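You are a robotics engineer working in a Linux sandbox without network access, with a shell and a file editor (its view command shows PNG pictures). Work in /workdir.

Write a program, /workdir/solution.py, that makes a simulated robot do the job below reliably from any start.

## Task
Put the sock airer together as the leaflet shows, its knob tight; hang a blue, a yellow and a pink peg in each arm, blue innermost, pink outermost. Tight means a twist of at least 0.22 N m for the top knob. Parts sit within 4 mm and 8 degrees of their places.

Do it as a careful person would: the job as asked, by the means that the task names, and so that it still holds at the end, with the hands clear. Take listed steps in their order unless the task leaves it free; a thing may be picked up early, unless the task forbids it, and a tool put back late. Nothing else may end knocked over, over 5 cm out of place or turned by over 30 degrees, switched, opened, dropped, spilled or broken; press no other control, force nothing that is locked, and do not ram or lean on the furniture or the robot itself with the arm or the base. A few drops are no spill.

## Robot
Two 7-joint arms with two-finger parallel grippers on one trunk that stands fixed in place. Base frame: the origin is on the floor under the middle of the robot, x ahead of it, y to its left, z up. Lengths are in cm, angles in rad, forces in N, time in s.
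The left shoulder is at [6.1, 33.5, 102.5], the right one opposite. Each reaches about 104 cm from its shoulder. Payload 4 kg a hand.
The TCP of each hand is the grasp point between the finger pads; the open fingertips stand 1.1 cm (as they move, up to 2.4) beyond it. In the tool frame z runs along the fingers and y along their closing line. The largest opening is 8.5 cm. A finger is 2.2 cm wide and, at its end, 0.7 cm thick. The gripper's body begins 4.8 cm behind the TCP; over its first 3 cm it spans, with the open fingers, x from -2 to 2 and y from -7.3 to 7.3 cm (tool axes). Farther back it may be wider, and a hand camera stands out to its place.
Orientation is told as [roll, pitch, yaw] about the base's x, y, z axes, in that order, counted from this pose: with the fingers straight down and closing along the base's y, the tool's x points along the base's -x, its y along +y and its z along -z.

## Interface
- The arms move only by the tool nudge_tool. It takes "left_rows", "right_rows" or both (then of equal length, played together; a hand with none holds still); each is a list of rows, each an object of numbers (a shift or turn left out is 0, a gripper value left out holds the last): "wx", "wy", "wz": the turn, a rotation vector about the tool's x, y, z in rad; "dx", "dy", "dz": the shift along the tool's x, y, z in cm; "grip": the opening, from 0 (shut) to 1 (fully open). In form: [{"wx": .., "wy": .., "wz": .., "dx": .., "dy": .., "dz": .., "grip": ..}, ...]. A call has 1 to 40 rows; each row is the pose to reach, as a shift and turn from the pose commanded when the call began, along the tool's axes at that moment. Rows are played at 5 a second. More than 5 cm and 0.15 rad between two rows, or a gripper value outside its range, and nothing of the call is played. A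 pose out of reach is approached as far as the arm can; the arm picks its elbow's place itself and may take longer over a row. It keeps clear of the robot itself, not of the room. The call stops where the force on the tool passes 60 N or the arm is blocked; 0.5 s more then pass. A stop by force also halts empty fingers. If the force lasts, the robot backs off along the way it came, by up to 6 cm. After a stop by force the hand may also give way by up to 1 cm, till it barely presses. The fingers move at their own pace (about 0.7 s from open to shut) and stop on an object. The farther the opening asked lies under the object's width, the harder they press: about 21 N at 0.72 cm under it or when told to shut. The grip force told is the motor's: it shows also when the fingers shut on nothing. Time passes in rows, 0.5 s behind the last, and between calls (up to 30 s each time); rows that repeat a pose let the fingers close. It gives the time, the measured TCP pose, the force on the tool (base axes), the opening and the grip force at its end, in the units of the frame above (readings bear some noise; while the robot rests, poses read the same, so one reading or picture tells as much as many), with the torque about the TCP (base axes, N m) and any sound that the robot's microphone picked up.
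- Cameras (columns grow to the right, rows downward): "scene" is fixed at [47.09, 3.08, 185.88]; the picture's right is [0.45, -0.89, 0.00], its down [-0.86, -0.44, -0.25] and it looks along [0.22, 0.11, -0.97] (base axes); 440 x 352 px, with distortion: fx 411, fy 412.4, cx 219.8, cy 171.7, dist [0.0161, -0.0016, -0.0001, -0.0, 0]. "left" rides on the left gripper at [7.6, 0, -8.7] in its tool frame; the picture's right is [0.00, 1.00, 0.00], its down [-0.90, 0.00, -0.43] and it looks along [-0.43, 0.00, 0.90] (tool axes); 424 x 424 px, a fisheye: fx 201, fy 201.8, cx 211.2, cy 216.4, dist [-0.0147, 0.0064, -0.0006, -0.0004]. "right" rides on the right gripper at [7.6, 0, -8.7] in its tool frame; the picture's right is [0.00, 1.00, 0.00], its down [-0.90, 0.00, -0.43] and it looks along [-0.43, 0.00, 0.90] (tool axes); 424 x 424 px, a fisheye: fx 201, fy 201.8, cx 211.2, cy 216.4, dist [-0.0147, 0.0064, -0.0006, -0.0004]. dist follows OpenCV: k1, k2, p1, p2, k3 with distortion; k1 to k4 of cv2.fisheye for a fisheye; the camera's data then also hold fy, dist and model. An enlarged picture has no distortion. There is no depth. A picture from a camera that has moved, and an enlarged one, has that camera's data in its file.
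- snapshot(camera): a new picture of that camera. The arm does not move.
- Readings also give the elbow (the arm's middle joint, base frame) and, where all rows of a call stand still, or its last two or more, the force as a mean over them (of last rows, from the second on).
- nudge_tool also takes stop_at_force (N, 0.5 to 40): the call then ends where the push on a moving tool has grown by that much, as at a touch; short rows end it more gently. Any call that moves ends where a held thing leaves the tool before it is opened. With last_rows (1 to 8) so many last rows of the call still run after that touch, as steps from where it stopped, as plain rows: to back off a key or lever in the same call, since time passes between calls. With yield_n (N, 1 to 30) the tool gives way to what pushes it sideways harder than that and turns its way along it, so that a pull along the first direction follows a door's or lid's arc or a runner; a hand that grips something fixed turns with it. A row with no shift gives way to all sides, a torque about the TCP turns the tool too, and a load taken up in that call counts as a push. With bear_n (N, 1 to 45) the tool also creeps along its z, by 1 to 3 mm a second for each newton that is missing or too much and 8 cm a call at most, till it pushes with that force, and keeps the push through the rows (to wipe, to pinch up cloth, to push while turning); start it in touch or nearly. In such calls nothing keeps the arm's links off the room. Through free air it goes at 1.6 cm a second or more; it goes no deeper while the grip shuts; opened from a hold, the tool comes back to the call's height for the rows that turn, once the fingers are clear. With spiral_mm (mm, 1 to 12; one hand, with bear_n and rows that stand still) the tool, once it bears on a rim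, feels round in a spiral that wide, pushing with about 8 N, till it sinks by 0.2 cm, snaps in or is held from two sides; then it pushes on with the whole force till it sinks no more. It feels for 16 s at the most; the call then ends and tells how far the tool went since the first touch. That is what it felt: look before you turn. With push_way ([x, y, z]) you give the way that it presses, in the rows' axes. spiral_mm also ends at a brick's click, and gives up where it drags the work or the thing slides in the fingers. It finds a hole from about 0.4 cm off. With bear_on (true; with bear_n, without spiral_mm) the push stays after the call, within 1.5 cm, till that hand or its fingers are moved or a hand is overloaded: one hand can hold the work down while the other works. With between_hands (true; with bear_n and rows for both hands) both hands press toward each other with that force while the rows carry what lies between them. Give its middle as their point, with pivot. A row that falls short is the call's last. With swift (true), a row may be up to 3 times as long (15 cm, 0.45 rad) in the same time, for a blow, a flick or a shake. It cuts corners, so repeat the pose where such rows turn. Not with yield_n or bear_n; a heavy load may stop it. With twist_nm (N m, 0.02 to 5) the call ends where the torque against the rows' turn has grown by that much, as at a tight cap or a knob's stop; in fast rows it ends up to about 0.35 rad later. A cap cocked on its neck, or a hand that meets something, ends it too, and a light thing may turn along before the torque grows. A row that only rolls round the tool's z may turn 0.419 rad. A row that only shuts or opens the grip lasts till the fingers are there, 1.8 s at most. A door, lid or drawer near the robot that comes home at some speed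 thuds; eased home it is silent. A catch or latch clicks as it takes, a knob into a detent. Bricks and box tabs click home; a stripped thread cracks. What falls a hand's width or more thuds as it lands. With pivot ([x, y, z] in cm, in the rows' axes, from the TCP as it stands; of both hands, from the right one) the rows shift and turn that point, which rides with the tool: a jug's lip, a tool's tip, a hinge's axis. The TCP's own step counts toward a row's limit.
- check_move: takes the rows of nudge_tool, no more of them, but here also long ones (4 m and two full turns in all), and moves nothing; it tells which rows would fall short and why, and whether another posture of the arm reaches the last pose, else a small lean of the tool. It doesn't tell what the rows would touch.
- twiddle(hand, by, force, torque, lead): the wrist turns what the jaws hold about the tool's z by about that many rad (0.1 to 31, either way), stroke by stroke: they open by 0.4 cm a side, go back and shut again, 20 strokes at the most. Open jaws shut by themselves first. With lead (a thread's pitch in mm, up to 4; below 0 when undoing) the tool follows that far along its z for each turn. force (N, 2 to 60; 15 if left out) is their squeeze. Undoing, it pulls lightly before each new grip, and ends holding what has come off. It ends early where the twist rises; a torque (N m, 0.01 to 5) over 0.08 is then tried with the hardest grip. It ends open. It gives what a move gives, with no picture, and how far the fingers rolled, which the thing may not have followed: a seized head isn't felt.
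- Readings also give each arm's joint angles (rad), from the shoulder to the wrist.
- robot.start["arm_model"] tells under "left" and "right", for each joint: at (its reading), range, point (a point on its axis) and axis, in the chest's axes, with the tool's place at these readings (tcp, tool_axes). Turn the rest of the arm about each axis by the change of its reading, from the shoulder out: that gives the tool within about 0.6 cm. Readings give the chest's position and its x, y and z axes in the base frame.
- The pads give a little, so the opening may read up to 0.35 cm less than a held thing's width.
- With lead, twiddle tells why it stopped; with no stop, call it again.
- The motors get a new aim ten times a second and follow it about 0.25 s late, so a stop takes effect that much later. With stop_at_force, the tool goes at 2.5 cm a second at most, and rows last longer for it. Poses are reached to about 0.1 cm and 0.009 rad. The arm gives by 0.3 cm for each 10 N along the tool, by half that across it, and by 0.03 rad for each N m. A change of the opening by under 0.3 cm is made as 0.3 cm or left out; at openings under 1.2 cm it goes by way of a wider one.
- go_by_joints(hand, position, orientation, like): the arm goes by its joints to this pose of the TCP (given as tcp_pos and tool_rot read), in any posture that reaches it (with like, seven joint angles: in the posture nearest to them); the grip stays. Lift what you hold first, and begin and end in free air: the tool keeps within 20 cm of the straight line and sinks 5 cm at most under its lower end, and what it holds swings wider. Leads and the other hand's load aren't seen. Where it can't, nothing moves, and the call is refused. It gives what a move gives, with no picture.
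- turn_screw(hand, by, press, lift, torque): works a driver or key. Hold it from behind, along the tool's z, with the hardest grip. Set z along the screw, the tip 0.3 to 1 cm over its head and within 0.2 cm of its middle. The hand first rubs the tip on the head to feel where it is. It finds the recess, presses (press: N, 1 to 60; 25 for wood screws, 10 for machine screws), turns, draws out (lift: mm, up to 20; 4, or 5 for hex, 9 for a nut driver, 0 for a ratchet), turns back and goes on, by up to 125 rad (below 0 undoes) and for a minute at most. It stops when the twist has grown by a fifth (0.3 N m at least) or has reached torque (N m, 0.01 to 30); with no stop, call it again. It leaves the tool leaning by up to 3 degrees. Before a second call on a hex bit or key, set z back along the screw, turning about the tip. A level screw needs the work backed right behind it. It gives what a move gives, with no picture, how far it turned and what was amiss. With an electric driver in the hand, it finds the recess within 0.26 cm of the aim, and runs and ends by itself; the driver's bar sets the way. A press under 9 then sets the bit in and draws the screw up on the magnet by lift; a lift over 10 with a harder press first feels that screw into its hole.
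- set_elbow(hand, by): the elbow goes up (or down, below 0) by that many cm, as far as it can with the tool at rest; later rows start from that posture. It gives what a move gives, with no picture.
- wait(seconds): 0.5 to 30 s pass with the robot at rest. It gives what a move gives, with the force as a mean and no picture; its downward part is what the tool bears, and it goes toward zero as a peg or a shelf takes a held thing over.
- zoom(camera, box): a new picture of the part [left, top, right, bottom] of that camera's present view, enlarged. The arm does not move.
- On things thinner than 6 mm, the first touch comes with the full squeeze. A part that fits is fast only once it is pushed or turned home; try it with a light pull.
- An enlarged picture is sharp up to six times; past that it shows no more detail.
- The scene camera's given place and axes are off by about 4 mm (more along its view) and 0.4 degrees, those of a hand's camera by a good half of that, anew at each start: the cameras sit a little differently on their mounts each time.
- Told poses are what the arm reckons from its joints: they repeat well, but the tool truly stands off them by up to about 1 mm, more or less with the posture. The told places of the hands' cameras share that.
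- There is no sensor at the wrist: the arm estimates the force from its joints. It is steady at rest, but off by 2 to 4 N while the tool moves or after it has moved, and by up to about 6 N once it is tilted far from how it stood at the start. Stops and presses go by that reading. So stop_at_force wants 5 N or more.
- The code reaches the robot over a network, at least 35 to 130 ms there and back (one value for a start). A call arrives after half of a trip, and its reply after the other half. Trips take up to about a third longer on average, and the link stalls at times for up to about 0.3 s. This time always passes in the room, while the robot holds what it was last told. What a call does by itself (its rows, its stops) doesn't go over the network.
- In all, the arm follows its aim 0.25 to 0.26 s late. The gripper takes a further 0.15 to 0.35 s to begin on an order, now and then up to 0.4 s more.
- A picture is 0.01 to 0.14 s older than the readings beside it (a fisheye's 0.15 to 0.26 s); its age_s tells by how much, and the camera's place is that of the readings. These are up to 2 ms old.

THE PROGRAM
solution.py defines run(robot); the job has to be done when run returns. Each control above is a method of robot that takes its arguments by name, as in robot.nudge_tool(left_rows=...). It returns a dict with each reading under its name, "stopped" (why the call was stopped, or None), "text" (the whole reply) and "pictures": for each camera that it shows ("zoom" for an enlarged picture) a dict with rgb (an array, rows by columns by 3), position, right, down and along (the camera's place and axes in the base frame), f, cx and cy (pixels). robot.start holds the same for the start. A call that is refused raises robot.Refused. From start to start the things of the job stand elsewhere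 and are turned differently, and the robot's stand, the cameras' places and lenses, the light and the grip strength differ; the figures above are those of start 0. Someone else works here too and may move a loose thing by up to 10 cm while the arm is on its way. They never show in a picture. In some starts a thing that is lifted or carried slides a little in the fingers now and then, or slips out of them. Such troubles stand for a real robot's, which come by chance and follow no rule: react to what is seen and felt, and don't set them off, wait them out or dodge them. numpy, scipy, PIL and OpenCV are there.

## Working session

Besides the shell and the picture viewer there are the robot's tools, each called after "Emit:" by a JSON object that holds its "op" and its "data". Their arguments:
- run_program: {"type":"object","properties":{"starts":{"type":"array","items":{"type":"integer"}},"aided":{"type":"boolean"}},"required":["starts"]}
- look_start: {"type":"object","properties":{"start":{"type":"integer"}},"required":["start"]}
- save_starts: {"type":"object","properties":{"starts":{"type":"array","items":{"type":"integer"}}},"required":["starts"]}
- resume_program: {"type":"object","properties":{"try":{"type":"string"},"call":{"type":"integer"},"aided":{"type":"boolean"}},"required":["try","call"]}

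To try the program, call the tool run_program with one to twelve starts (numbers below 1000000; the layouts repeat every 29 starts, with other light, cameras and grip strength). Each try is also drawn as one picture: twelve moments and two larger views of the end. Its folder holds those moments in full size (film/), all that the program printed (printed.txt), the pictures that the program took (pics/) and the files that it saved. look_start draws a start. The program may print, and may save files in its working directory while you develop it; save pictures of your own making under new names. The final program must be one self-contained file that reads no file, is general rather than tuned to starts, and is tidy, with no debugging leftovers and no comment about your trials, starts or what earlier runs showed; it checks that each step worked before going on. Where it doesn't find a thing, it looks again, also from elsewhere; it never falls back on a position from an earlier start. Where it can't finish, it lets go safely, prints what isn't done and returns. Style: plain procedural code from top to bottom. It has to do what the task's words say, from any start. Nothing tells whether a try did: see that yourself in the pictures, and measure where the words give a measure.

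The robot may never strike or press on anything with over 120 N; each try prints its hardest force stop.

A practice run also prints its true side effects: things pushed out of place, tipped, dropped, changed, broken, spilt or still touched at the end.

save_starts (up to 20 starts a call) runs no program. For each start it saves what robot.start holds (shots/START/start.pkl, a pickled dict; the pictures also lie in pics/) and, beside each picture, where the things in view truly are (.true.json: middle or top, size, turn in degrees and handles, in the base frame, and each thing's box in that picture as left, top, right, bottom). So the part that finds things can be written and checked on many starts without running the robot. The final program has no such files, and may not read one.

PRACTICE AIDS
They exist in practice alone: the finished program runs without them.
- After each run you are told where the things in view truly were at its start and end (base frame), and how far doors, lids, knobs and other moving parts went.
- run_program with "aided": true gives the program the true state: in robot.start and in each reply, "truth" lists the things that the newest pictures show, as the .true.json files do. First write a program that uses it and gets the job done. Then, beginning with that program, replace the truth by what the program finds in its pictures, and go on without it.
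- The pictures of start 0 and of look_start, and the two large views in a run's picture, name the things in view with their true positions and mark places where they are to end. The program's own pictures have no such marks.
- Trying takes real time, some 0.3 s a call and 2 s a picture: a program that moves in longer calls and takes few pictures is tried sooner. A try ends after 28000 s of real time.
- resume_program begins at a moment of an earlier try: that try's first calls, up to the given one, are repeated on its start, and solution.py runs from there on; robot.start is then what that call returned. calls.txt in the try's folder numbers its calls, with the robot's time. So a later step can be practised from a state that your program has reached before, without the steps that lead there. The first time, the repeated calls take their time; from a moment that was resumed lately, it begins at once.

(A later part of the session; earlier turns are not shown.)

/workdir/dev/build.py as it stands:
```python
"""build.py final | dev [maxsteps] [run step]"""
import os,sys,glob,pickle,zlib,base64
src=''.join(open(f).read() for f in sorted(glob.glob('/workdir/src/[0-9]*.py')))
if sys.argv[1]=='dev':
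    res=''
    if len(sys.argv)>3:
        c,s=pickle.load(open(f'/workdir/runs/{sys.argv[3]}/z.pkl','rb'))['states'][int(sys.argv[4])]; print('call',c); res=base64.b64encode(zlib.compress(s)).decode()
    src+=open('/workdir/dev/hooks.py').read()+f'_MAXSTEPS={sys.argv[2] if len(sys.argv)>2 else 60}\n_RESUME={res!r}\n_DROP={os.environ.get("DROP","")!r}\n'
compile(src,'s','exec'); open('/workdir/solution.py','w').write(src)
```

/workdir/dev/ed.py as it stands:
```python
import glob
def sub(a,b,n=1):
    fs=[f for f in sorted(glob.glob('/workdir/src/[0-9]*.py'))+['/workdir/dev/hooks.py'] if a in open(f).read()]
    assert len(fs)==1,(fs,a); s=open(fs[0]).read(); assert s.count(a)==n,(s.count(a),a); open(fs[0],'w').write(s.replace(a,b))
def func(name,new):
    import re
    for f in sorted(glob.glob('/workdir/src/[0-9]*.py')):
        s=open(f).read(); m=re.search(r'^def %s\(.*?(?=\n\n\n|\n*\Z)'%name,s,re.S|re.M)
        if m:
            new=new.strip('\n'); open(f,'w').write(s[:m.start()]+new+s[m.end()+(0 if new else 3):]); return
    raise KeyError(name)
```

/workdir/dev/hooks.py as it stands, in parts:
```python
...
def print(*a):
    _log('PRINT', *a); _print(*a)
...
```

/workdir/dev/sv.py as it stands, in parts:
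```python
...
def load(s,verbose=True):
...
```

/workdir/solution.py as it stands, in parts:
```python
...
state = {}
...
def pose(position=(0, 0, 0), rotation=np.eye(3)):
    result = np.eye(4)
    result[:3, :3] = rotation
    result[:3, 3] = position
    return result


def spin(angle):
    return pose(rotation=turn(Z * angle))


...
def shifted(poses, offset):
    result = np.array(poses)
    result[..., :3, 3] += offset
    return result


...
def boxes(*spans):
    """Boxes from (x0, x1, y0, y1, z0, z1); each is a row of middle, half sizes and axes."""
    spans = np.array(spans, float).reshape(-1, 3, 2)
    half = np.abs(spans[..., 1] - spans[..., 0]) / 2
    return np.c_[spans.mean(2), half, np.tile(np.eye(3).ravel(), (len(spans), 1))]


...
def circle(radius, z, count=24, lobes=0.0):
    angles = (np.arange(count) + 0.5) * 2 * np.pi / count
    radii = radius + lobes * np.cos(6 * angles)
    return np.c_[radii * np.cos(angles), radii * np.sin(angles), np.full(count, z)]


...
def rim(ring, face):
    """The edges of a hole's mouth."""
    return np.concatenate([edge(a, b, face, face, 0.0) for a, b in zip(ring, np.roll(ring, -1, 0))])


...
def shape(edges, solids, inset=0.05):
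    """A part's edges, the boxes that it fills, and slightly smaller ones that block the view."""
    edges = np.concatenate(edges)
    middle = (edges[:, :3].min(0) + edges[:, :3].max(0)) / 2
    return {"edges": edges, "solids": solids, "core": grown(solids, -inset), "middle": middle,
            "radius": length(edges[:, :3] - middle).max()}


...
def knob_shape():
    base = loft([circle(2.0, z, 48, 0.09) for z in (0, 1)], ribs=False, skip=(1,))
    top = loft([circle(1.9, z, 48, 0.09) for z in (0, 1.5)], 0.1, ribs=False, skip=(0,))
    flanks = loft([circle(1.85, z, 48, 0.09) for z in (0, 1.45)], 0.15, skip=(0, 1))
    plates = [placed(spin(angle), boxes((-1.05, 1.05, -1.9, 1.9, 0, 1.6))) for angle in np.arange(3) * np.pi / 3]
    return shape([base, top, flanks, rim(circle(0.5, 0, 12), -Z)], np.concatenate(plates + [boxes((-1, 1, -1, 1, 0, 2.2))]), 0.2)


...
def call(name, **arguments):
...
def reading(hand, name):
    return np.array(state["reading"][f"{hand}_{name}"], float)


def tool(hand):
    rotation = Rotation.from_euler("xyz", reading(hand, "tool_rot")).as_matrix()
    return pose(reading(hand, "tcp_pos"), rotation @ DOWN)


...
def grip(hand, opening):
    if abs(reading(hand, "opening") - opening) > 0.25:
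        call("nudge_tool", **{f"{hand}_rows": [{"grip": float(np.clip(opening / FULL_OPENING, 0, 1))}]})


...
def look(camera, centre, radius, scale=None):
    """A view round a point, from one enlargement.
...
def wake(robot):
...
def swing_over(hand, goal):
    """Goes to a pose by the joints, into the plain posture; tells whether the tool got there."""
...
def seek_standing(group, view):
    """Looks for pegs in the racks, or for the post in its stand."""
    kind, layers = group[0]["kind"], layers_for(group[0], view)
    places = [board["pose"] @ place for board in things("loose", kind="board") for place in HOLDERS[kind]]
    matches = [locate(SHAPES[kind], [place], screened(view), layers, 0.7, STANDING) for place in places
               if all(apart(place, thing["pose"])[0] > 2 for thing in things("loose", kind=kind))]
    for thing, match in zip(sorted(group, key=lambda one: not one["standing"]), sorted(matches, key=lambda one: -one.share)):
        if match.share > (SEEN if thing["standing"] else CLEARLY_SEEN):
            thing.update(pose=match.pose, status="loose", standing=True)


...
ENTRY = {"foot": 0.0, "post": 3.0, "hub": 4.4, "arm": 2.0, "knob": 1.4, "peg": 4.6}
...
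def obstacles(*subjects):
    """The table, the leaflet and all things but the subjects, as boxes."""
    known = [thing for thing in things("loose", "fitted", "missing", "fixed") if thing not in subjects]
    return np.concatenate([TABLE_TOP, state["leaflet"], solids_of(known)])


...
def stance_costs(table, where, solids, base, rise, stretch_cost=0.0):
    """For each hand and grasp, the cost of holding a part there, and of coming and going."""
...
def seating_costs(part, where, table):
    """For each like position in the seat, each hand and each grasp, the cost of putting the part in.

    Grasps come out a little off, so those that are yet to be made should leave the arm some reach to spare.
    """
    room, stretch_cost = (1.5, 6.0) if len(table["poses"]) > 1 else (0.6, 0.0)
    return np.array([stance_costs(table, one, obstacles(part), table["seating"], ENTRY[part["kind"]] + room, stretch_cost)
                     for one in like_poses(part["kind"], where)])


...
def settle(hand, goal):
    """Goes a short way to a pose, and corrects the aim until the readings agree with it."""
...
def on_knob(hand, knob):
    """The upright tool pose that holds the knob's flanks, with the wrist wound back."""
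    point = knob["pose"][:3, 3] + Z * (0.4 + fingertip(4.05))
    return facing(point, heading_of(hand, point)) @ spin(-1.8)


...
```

View /workdir/pics/end_352.png

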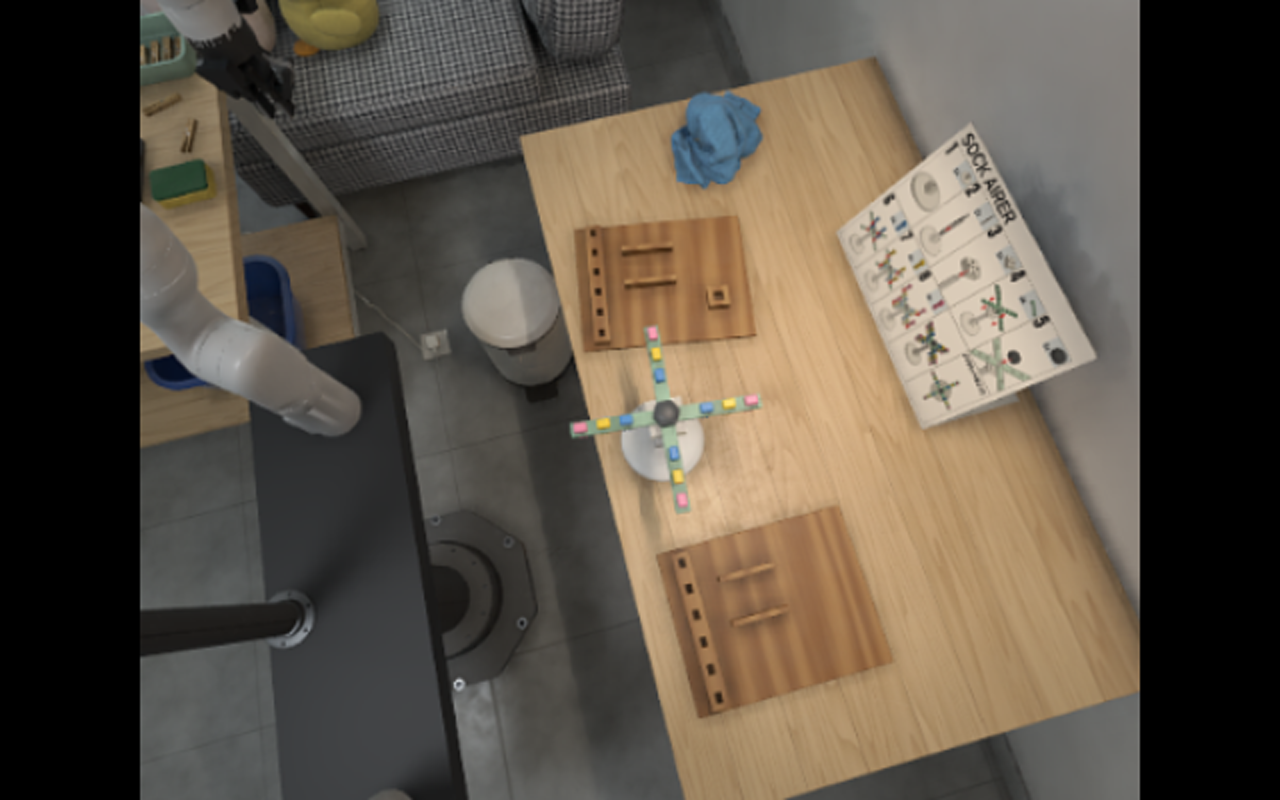

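```bash
cd /workdir; rm -rf runs/*/pics; for d in runs/052_* runs/054_*; do echo -n "${d: -3} "; grep "torque" $d/log.txt | tail -1 | cut -c14-260 | sed 's/None.*F \[/F [/'; done
```

```text
315  ! nudge_tool left stopped in row 5 (left hand): the torque grew by the amount asked; the commanded pose is now the measured one F [0.6, 0.5, 0.5] M [0.08, 0.38, -0.01]
323  ! nudge_tool left stopped in row 6 (left hand): the torque grew by the amount asked; the commanded pose is now the measured one F [0.3, -0.4, 0.2] M [0.05, 0.27, -0.05]
324  ! nudge_tool left stopped in row 5 (left hand): the torque grew by the amount asked; the commanded pose is now the measured one F [-0.2, 0.1, 0.1] M [-0.02, 0.05, 0.0]
325  ! nudge_tool left stopped in row 5 (left hand): the torque grew by the amount asked; the commanded pose is now the measured one F [-1.4, -1.7, -0.2] M [0.28, -0.43, 0.18]
326  ! nudge_tool left stopped in row 5 (left hand): the torque grew by the amount asked; the commanded pose is now the measured one F [0.0, -0.3, 1.0] M [0.05, 0.1, -0.02]
327  ! nudge_tool left stopped in row 5 (left hand): the torque grew by the amount asked; the commanded pose is now the measured one F [0.4, 0.8, 0.4] M [0.03, 0.2, -0.13]
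328  ! nudge_tool left stopped in row 5 (left hand): the torque grew by the amount asked; the commanded pose is now the measured one F [-2.0, -0.2, 1.4] M [0.11, -0.38, 0.01]
329  ! nudge_tool left stopped in row 5 (left hand): the torque grew by the amount asked; the commanded pose is now the measured one F [-1.1, -1.3, 1.3] M [0.22, -0.04, -0.12]
330  ! nudge_tool left stopped in row 6 (left hand): the torque grew by the amount asked; the commanded pose is now the measured one F [-0.9, -1.2, -0.6] M [0.32, -0.09, -0.18]
331  ! nudge_tool left stopped in row 6 (left hand): the torque grew by the amount asked; the commanded pose is now the measured one F [-1.3, -1.2, -0.3] M [0.03, -0.15, -0.01]
332  ! nudge_tool left stopped in row 6 (left hand): the torque grew by the amount asked; the commanded pose is now the measured one F [-0.2, -2.0, -0.4] M [0.24, 0.07, 0.03]
333  ! nudge_tool left stopped in row 5 (left hand): the torque grew by the amount asked; the commanded pose is now the measured one F [1.9, 2.4, 0.5] M [-0.42, 0.19, -0.06]
334  ! nudge_tool left stopped in row 5 (left hand): the torque grew by the amount asked; the commanded pose is now the measured one F [-0.8, -1.0, 0.7] M [-0.12, -0.07, -0.03]
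335  ! nudge_tool left stopped in row 6 (left hand): the torque grew by the amount asked; the commanded pose is now the measured one F [-0.5, 0.5, -2.2] M [-0.09, -0.12, -0.06]
336  ! nudge_tool left stopped in row 5 (left hand): the torque grew by the amount asked; the commanded pose is now the measured one F [-1.1, -0.4, 0.5] M [-0.02, -0.01, 0.08]
337  ! nudge_tool left stopped in row 5 (left hand): the torque grew by the amount asked; the commanded pose is now the measured one F [-0.7, -0.9, 1.1] M [0.09, -0.2, -0.13]
338  ! nudge_tool left stopped in row 5 (left hand): the torque grew by the amount asked; the commanded pose is now the measured one F [-1.1, 0.0, 0.1] M [-0.05, -0.5, 0.05]
339  ! nudge_tool left stopped in row 6 (left hand): the torque grew by the amount asked; the commanded pose is now the measured one F [-2.8, -1.2, -0.7] M [0.2, -0.44, 0.12]
340  ! nudge_tool left stopped in row 12 (left hand): the torque grew by the amount asked; the commanded pose is now the measured one F [0.5, -0.4, 0.3] M [0.11, 0.18, 0.1]
341  ! nudge_tool left stopped in row 5 (left hand): the torque grew by the amount asked; the commanded pose is now the measured one F [-1.8, 2.0, 0.2] M [-0.24, -0.31, 0.05]
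342  ! nudge_tool left stopped in row 5 (left hand): the torque grew by the amount asked; the commanded pose is now the measured one F [0.6, -3.8, -1.1] M [0.57, 0.13, -0.02]
343  ! nudge_tool left stopped in row 5 (left hand): the torque grew by the amount asked; the commanded pose is now the measured one F [-1.5, 0.3, 0.2] M [0.01, -0.09, -0.25]
344  SHORT left [61.9  22.63 99.38] [62.34 22.22 94.26] angle 0.01 [ 0.2   0.7   0.02  1.17 -0.01  1.27  0.11] [61.68  1.27  0.96  0.1 ] clock: 1291.4 left_tcp_pos: [62.34, 22.22, 94.26] left_tool_rot: [-0.005, 0.0, 2.845] left_force: [1.1, 2.4, 1.6] 
345  ! nudge_tool left stopped in row 6 (left hand): the torque grew by the amount asked; the commanded pose is now the measured one F [1.2, -0.7, -0.7] M [0.18, 0.33, -0.02]
```

```bash
cd /workdir; grep "twiddle\|torque grew" runs/054_start344/log.txt | cut -c1-260; cp dev/solution_055.py solution.py; cat >> solution.py <<'E'


def run(robot):
    wake(robot)
    hand = "left"
    knob = {"pose": pose((49.3, 54.0, 90.7))}
    goal = on_knob(hand, knob) @ spin(1.8)
    grip(hand, 6.0)
    print(swing_over(hand, shifted(goal, 14 * Z)))
    settle(hand, shifted(goal, 2 * Z))
    cv2.imwrite("k0.png", np.clip(look(hand, knob["pose"][:3, 3], 5)["rgb"], 0, 255).astype("u1")[..., ::-1])
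    settle(hand, goal)
    grip(hand, 0)
    call("wait", seconds=1)
    print("gripped", reading(hand, "opening"), reading(hand, "wrist_torque"))
    total = 0
    for step in [-0.015] * 30:
        total += step
        r = call("nudge_tool", left_rows=[{"wz": step}] * 4)
        print("%.3f" % total, "yaw %.3f" % reading(hand, "tool_rot")[2], "Mz %.2f" % reading(hand, "wrist_torque")[2], "op", reading(hand, "opening"), r["stopped"])
    grip(hand, 6.0)
    call("wait", seconds=1)
    print("open", reading(hand, "wrist_torque"))
    state["aim"][hand] = tool(hand)
    settle(hand, shifted(goal, 2 * Z))
    cv2.imwrite("k1.png", np.clip(look(hand, knob["pose"][:3, 3], 5)["rgb"], 0, 255).astype("u1")[..., ::-1])
E
```

```text
 317    638   ! twiddle left None None 13.788 [68.71, 15.4, 93.68] F [-1.0, 2.3, 1.3] M [-0.3, -0.28, -0.08]
 334    733   ! twiddle left None None 17.279 [68.8, 15.29, 93.49] F [1.4, 1.7, -1.4] M [-0.24, 0.05, -0.13]
 351    780   ! twiddle left the twist at the wrist rose to the torque asked for None 2.985 [68.75, 15.45, 93.35] F [-0.9, 2.7, -0.4] M [-0.37, -0.27, 0.04]
 353    783   ! nudge_tool left stopped in row 7 (left hand): the torque grew by the amount asked; the commanded pose is now the measured one None  [68.76, 15.45, 93.35] F [-0.7, 1.3, 0.8] M [-0.18, -0.32, 0.02]
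```

Emit:
{"op": "resume_program", "data": {"try": "055_start354", "call": 654}}

```text
start 354: the program ran to its end; ended at 1293 s after 51 calls; force stops 0; side effects: none; picture: runs/056_start354/film.png
truly, at the start (base frame, cm): airer foot middle [49.3, 53.9, 74.6], turned 78.0 degrees; square post middle [33.0, 82.5, 81.8], turned -40.0 degrees; square hub middle [79.0, 28.6, 74.0], turned -94.0 degrees; slotted arm middle [30.4, 67.4, 73.4], turned -128.0 degrees; slotted arm middle [11.6, 84.7, 72.9], turned 38.0 degrees; slotted arm middle [61.0, 27.4, 74.7], turned 125.0 degrees; slotted arm middle [63.9, 34.4, 74.7], turned -43.0 degrees; pink airer peg middle [6.5, 75.2, 75.9], turned -40.0 degrees; blue airer peg middle [9.7, 72.5, 75.9], turned -40.0 degrees; yellow airer peg middle [12.9, 69.7, 75.9], turned -40.0 degrees; yellow airer peg middle [16.1, 67.0, 75.9], turned -40.0 degrees; pink airer peg middle [19.3, 64.3, 75.9], turned -40.0 degrees; blue airer peg middle [22.5, 61.6, 75.9], turned -40.0 degrees; yellow airer peg middle [49.4, 30.1, 75.9], turned -43.0 degrees; pink airer peg middle [52.5, 27.3, 75.9], turned -43.0 degrees; blue airer peg middle [55.6, 24.4, 75.9], turned -43.0 degrees
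truly, at the end (base frame, cm): airer foot middle [49.3, 53.9, 74.6], turned 78.0 degrees; square post middle [49.4, 53.9, 83.1], turned -101.0 degrees; square hub middle [49.4, 53.9, 88.8], turned -100.0 degrees; slotted arm middle [41.5, 55.4, 89.3], turned 170.0 degrees; slotted arm middle [48.0, 46.0, 89.3], turned -100.0 degrees; slotted arm middle [57.3, 52.5, 89.3], turned -10.0 degrees; slotted arm middle [50.8, 61.9, 89.3], turned 80.0 degrees; pink airer peg middle [36.3, 56.3, 89.2], turned 170.0 degrees; blue airer peg middle [55.5, 52.8, 89.1], turned 170.0 degrees; yellow airer peg middle [59.0, 52.2, 89.1], turned 170.0 degrees; yellow airer peg middle [47.7, 44.4, 89.1], turned -100.0 degrees; pink airer peg middle [62.4, 51.6, 89.1], turned 170.0 degrees; blue airer peg middle [50.4, 60.1, 89.1], turned -100.0 degrees; yellow airer peg middle [51.0, 63.5, 89.1], turned 80.0 degrees; pink airer peg middle [47.1, 40.9, 89.1], turned 80.0 degrees; blue airer peg middle [48.3, 47.8, 89.1], turned 80.0 degrees
True
gripped 4.2 [0.02 0.   0.03]
-0.015 yaw -2.689 Mz 0.04 op 4.2 None
-0.030 yaw -2.674 Mz 0.01 op 4.2 None
-0.045 yaw -2.664 Mz -0.19 op 4.2 None
-0.060 yaw -2.648 Mz -0.29 op 4.2 None
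-0.075 yaw -2.636 Mz -0.26 op 4.2 None
-0.090 yaw -2.621 Mz -0.23 op 4.2 None
-0.105 yaw -2.604 Mz -0.22 op 4.2 None
-0.120 yaw -2.590 Mz -0.23 op 4.2 None
-0.135 yaw -2.571 Mz -0.20 op 4.2 None
-0.150 yaw -2.560 Mz -0.22 op 4.2 None
-0.165 yaw -2.541 Mz -0.21 op 4.2 None
-0.180 yaw -2.529 Mz -0.25 op 4.2 None
-0.195 yaw -2.510 Mz -0.22 op 4.2 None
-0.210 yaw -2.498 Mz -0.14 op 4.15 None
-0.225 yaw -2.482 Mz -0.15 op 4.15 None
-0.240 yaw -2.470 Mz -0.13 op 4.15 None
-0.255 yaw -2.450 Mz -0.16 op 4.15 None
-0.270 yaw -2.438 Mz -0.16 op 4.15 None
-0.285 yaw -2.422 Mz -0.17 op 4.15 None
-0.300 yaw -2.407 Mz -0.20 op 4.15 None
-0.315 yaw -2.389 Mz -0.12 op 4.12 None
-0.330 yaw -2.375 Mz -0.09 op 4.12 None
-0.345 yaw -2.360 Mz -0.02 op 4.12 None
-0.360 yaw -2.346 Mz -0.04 op 4.08 None
-0.375 yaw -2.330 Mz -0.07 op 4.08 None
-0.390 yaw -2.318 Mz -0.17 op 4.08 None
-0.405 yaw -2.302 Mz -0.19 op 4.08 None
-0.420 yaw -2.285 Mz -0.15 op 4.08 None
-0.435 yaw -2.274 Mz -0.11 op 4.08 None
-0.450 yaw -2.257 Mz -0.08 op 4.08 None
open [ 0.18 -0.28  0.13]
```

```bash
cd /workdir; python - <<'E'
import cv2,numpy as np
a=[cv2.imread(f'runs/056_start354/k{i}.png') for i in (0,1)]
cv2.imwrite('pics/knob_056.png',cv2.resize((255*(np.hstack(a)/255.)**.6).astype('u1'),None,fx=1.5,fy=1.5,interpolation=cv2.INTER_CUBIC))
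E
```

```text
(no output)
```

View /workdir/pics/knob_056.png

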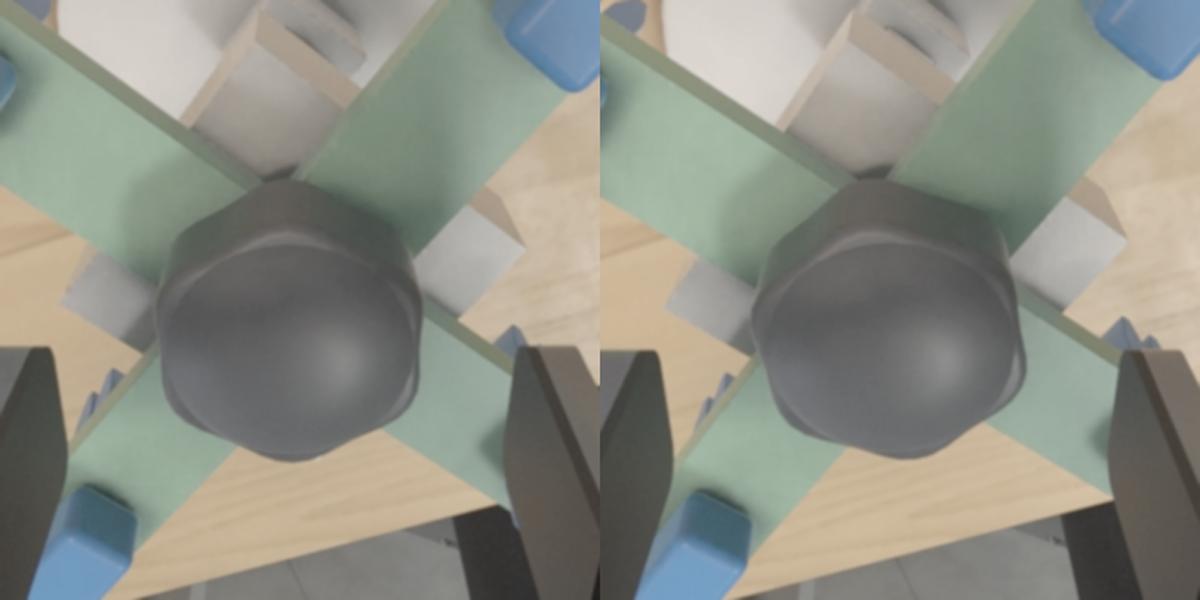

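```bash
cd /workdir; cp dev/solution_055.py solution.py; cat >> solution.py <<'E'


def run(robot):
    wake(robot)
    hand = "left"
    knob = {"pose": pose((49.3, 54.0, 90.7))}
    goal = on_knob(hand, knob) @ spin(1.8)
    grip(hand, 6.0)
    print(swing_over(hand, shifted(goal, 14 * Z)))
    for n, count in enumerate((0, 3, 5, 7, 10, 14)):
        if count:
            settle(hand, goal)
            grip(hand, 0)
            call("wait", seconds=1)
            M = [reading(hand, "wrist_torque")[2]]
            for step in [0.015] * count:
                r = call("nudge_tool", left_rows=[{"wz": step}] * 4)
                M.append(reading(hand, "wrist_torque")[2])
                if r.get("heard"): print(r["heard"])
            grip(hand, 6.0)
            call("wait", seconds=1)
            print(count, np.round(M, 2), "open", reading(hand, "wrist_torque")[2])
            state["aim"][hand] = tool(hand)
        settle(hand, shifted(goal, 2 * Z))
        cv2.imwrite(f"k{n}.png", np.clip(look(hand, knob["pose"][:3, 3], 5)["rgb"], 0, 255).astype("u1")[..., ::-1])
E
```

```text
(no output)
```

Emit:
{"op": "resume_program", "data": {"try": "055_start354", "call": 654}}

```text
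start 354: the program ran to its end; ended at 1359 s after 102 calls; force stops 0; side effects: none; picture: runs/057_start354/film.png
truly, at the start (base frame, cm): airer foot middle [49.3, 53.9, 74.6], turned 78.0 degrees; square post middle [33.0, 82.5, 81.8], turned -40.0 degrees; square hub middle [79.0, 28.6, 74.0], turned -94.0 degrees; slotted arm middle [30.4, 67.4, 73.4], turned -128.0 degrees; slotted arm middle [11.6, 84.7, 72.9], turned 38.0 degrees; slotted arm middle [61.0, 27.4, 74.7], turned 125.0 degrees; slotted arm middle [63.9, 34.4, 74.7], turned -43.0 degrees; pink airer peg middle [6.5, 75.2, 75.9], turned -40.0 degrees; blue airer peg middle [9.7, 72.5, 75.9], turned -40.0 degrees; yellow airer peg middle [12.9, 69.7, 75.9], turned -40.0 degrees; yellow airer peg middle [16.1, 67.0, 75.9], turned -40.0 degrees; pink airer peg middle [19.3, 64.3, 75.9], turned -40.0 degrees; blue airer peg middle [22.5, 61.6, 75.9], turned -40.0 degrees; yellow airer peg middle [49.4, 30.1, 75.9], turned -43.0 degrees; pink airer peg middle [52.5, 27.3, 75.9], turned -43.0 degrees; blue airer peg middle [55.6, 24.4, 75.9], turned -43.0 degrees
truly, at the end (base frame, cm): airer foot middle [49.3, 53.9, 74.6], turned 78.0 degrees; square post middle [49.4, 53.9, 83.1], turned -103.0 degrees; square hub middle [49.4, 53.9, 88.8], turned -104.0 degrees; slotted arm middle [41.6, 55.9, 89.3], turned 166.0 degrees; slotted arm middle [47.4, 46.2, 89.3], turned -104.0 degrees; slotted arm middle [57.2, 52.0, 89.3], turned -14.0 degrees; slotted arm middle [51.3, 61.7, 89.3], turned 76.0 degrees; pink airer peg middle [36.5, 57.3, 89.2], turned 166.0 degrees; blue airer peg middle [55.4, 52.5, 89.1], turned 166.0 degrees; yellow airer peg middle [58.9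, 51.6, 89.1], turned 166.0 degrees; yellow airer peg middle [47.0, 44.5, 89.1], turned -104.0 degrees; pink airer peg middle [62.2, 50.8, 89.1], turned 166.0 degrees; blue airer peg middle [50.8, 60.0, 89.1], turned -104.0 degrees; yellow airer peg middle [51.7, 63.4, 89.1], turned 76.0 degrees; pink airer peg middle [46.2, 41.1, 89.2], turned 76.0 degrees; blue airer peg middle [47.9, 47.9, 89.1], turned 76.0 degrees
True
3 [-0.03 -0.01  0.05  0.22] open -0.05
5 [0.16 0.18 0.32 0.29 0.36 0.39] open 0.12
7 [0.06 0.23 0.33 0.33 0.33 0.28 0.23 0.3 ] open -0.03
10 [-0.01  0.02  0.19  0.35  0.39  0.44  0.38  0.34  0.32  0.33  0.3 ] open 0.06
14 [0.11 0.23 0.34 0.41 0.42 0.36 0.37 0.38 0.39 0.38 0.33 0.33 0.33 0.33
 0.32] open 0.09
```

```bash
cd /workdir; cp dev/solution_055.py solution.py; python - <<'E'
import cv2,numpy as np
a=[cv2.imread(f'runs/057_start354/k{i}.png') for i in range(6)]
im=np.vstack([np.hstack(a[:3]),np.hstack(a[3:])])
cv2.imwrite('pics/knob_057.png',(255*(im/255.)**.6).astype('u1'))
for im in a:
    f=cv2.GaussianBlur(im,(0,0),1).astype(float)+4
    g=np.log(f[...,1]/f[...,2]); r=np.log(f[...,2]/f[...,0])
    m=((g<0.07)&(f[...,1]<75)&(r<0.25)).astype('u1')
    m=cv2.morphologyEx(m,cv2.MORPH_OPEN,np.ones((9,9)))
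    c=max(cv2.findContours(m,cv2.RETR_EXTERNAL,cv2.CHAIN_APPROX_NONE)[0],key=cv2.contourArea)[:,0].astype(float)
    c-=c.mean(0); th=np.arctan2(c[:,1],c[:,0]); rr=np.hypot(*c.T)
    A=np.stack([np.ones_like(th)]+[fn(k*th) for k in (1,2,3,6) for fn in (np.cos,np.sin)],1)
    p=np.linalg.lstsq(A,rr,rcond=None)[0]; print(round(p[0],1),round(np.hypot(*p[-2:]),2),round(np.degrees(np.arctan2(p[-1],p[-2]))/6,1))
E
```

```text
85.0 2.56 -24.4
80.5 3.27 -13.7
86.8 2.68 -25.3
84.2 2.4 -19.1
85.6 2.64 -22.2
86.0 1.85 -18.3
```

View /workdir/pics/knob_057.png

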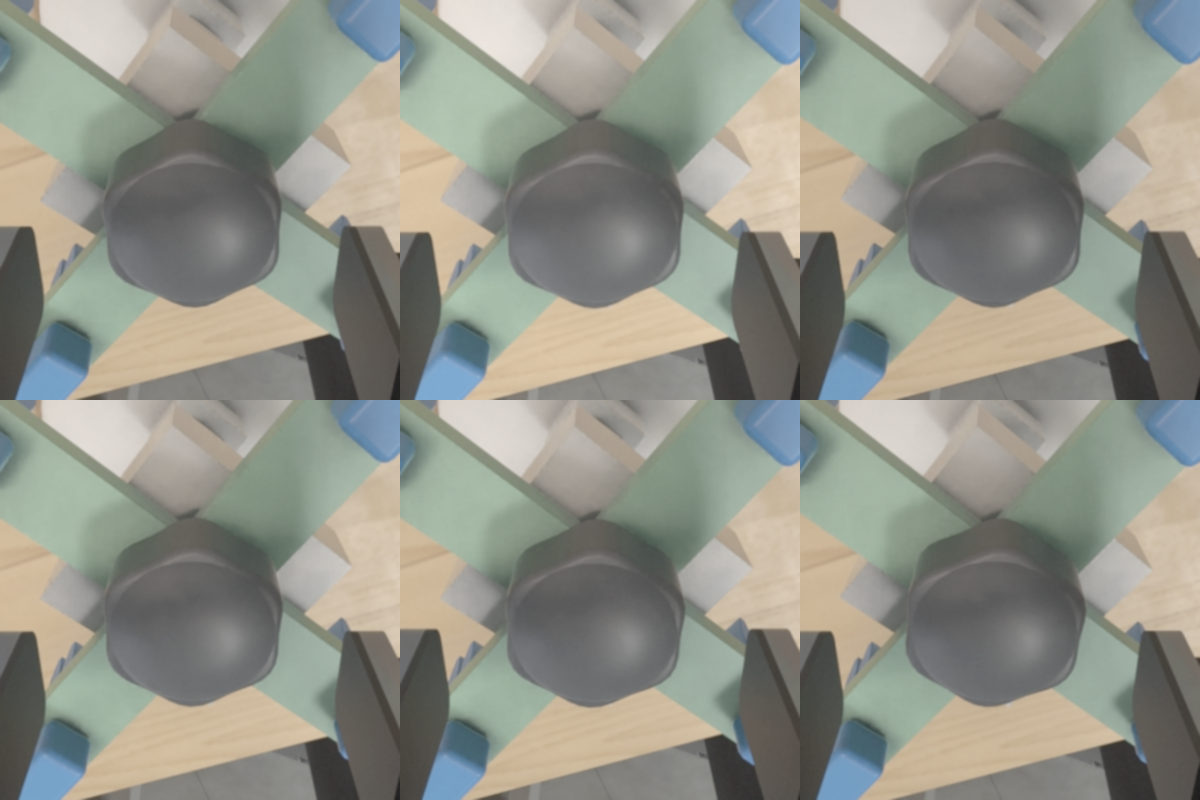

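```bash
cd /workdir; python - <<'E'
import glob,re,collections
rows=collections.Counter()
for d in sorted(glob.glob('runs/0*')):
    try: L=open(d+'/log.txt').read().split('\n')
    except: continue
    seq=[]
    for l in L:
        if '! twiddle' in l: seq.append('T+' if 'asked for' in l else 'T?'+l.split('twiddle')[1][:80] if 'None None' not in l else 'T')
        elif '! nudge_tool' in l and 'torque grew' in l: seq.append('r'+re.search(r'row (\d+)',l).group(1))
        elif '! nudge_tool' in l and ' None None' in l: seq.append('r-')
    if not seq: continue
    s=' '.join(seq); rows[re.sub(r'^(r- )*(T )*','',s)]+=1
    if s.count('T+')>1 or 'T?' in s: print(d[-12:],s[:300])
print(rows.most_common())
E
python - <<'E'
import pickle,glob
s=pickle.load(open(sorted(glob.glob('/workdir/shots/*/start.pkl'))[0],'rb')); print([k for k in s])
E
```

```text
[('T+ r5', 37), ('T+ r6', 11), ('T+ r4', 3), ('r9 T T T+ r4', 1), ('r4 T T T+ r5', 1), ('r23 T T T+ r5', 1), ('r3 T T T+ r5', 1), ('r20 T T T+ r5', 1), ('r17 T T T+ r12', 1), ('T+ r7', 1)]
['stopped', 'text', 'clock', 'left_tcp_pos', 'left_tool_rot', 'left_force', 'left_wrist_torque', 'left_opening', 'left_gripper_force', 'left_joint angles', 'left_elbow', 'right_tcp_pos', 'right_tool_rot', 'right_force', 'right_wrist_torque', 'right_opening', 'right_gripper_force', 'right_joint angles', 'right_elbow', 'chest position', 'chest axes', 'pictures', 'arm_model']
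```

```bash
cd /workdir; python - <<'E'
import sys; sys.path.insert(0,'dev')
from ed import *
sub('''    return shape([base, top, flanks, rim(circle(0.5, 0, 12), -Z)], np.concatenate(plates + [boxes((-1, 1, -1, 1, 0, 2.2))]), 0.2)
''','''    solids = np.concatenate(plates + [boxes((-1, 1, -1, 1, 0, 2.2))])
    return shape([base, top, flanks, rim(circle(0.5, 0, 12), -Z)], solids, 0.2)
''')
sub('''    for thing, match in zip(sorted(group, key=lambda one: not one["standing"]), sorted(matches, key=lambda one: -one.share)):
''','''    matches.sort(key=lambda match: -match.share)
    for thing, match in zip(sorted(group, key=lambda one: not one["standing"]), matches):
''')
sub('''    return np.array([stance_costs(table, one, obstacles(part), table["seating"], ENTRY[part["kind"]] + room, stretch_cost)
''','''    solids, rise = obstacles(part), ENTRY[part["kind"]] + room
    return np.array([stance_costs(table, one, solids, table["seating"], rise, stretch_cost)
''')
E
python dev/build.py final; diff dev/solution_055.py solution.py; python - <<'E'
import ast,collections,builtins
src=open('/workdir/solution.py').read(); t=ast.parse(src)
loads=collections.Counter(n.id for n in ast.walk(t) if isinstance(n,ast.Name) and isinstance(n.ctx,ast.Load))
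tops=[]
for n in t.body:
    if isinstance(n,(ast.FunctionDef,ast.ClassDef)): tops.append(n.name)
    elif isinstance(n,ast.Assign): tops+=[m.id for g in n.targets for m in ast.walk(g) if isinstance(m,ast.Name)]
print('unused',[x for x in tops if not loads[x]],'twice',[x for x,c in collections.Counter(tops).items() if c>1])
for f in t.body:
    if isinstance(f,ast.FunctionDef):
        st={n.id for n in ast.walk(f) if isinstance(n,ast.Name) and isinstance(n.ctx,ast.Store)}|{a.arg for a in ast.walk(f) if isinstance(a,ast.arg)}|{g.name for g in ast.walk(f) if isinstance(g,(ast.FunctionDef,ast.ExceptHandler)) and g is not f}
        ld={n.id for n in ast.walk(f) if isinstance(n,ast.Name) and isinstance(n.ctx,ast.Load)}
        u=st-ld-{'_',None}; m=ld-st-set(tops)-set(dir(builtins))-{'np','cv2','itertools','collections','Rotation'}
        if u or m: print(f.name,u,m)
E
grep -n "#" solution.py | grep -v "# ------" | cut -c1-170
```

```text
257c257,258
<     return shape([base, top, flanks, rim(circle(0.5, 0, 12), -Z)], np.concatenate(plates + [boxes((-1, 1, -1, 1, 0, 2.2))]), 0.2)
---
>     solids = np.concatenate(plates + [boxes((-1, 1, -1, 1, 0, 2.2))])
>     return shape([base, top, flanks, rim(circle(0.5, 0, 12), -Z)], solids, 0.2)
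1046c1047,1048
<     for thing, match in zip(sorted(group, key=lambda one: not one["standing"]), sorted(matches, key=lambda one: -one.share)):
---
>     matches.sort(key=lambda match: -match.share)
>     for thing, match in zip(sorted(group, key=lambda one: not one["standing"]), matches):
1340c1342,1343
<     return np.array([stance_costs(table, one, obstacles(part), table["seating"], ENTRY[part["kind"]] + room, stretch_cost)
---
>     solids, rise = obstacles(part), ENTRY[part["kind"]] + room
>     return np.array([stance_costs(table, one, solids, table["seating"], rise, stretch_cost)
unused ['run'] twice []
passing_costs {'giver'} set()
take {'kind'} set()
24:GIVE = 0.08  # how far the arm yields to each newton
30:# What is known of the robot and of the things on the table.
418:# Each colour is a set of bounds on log(green / red), log(blue / red) and log(green).
450:    # Edges that fall on one another in the picture count once.
541:    # An upper arm that stands upright may flip over backward.
793:# The ways in which each kind of thing can lie, as turns from upright.
1185:# How many like positions a part has in its seat, and how far above the seat it first meets its host.
1270:    # The camera should see the end that goes in; an arm's tenon shows from its own side only.
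1273:    # A post that is seen end on doesn't show how it leans.
1875:# For each part: the push that takes it home, the hardest push that the airer stands there, the height above
1876:# home under which it stays in by itself, and the point of it that ends where it first met its host.
1881:# Where the fingertips may press on each kind of part, and how far apart.
1884:SAG = {"blue peg": 0.1, "yellow peg": 0.17, "pink peg": 0.24}  # of the airer, under a hand that barely presses
1967:        # A tenon that leans is jammed until it is set upright.
1999:        # Between the dark fingers a peg looks slimmer, and so farther off, than it is.
2003:    # An arm that lands on the rim swings between the pads before the push is felt, so it goes only a short way.
```

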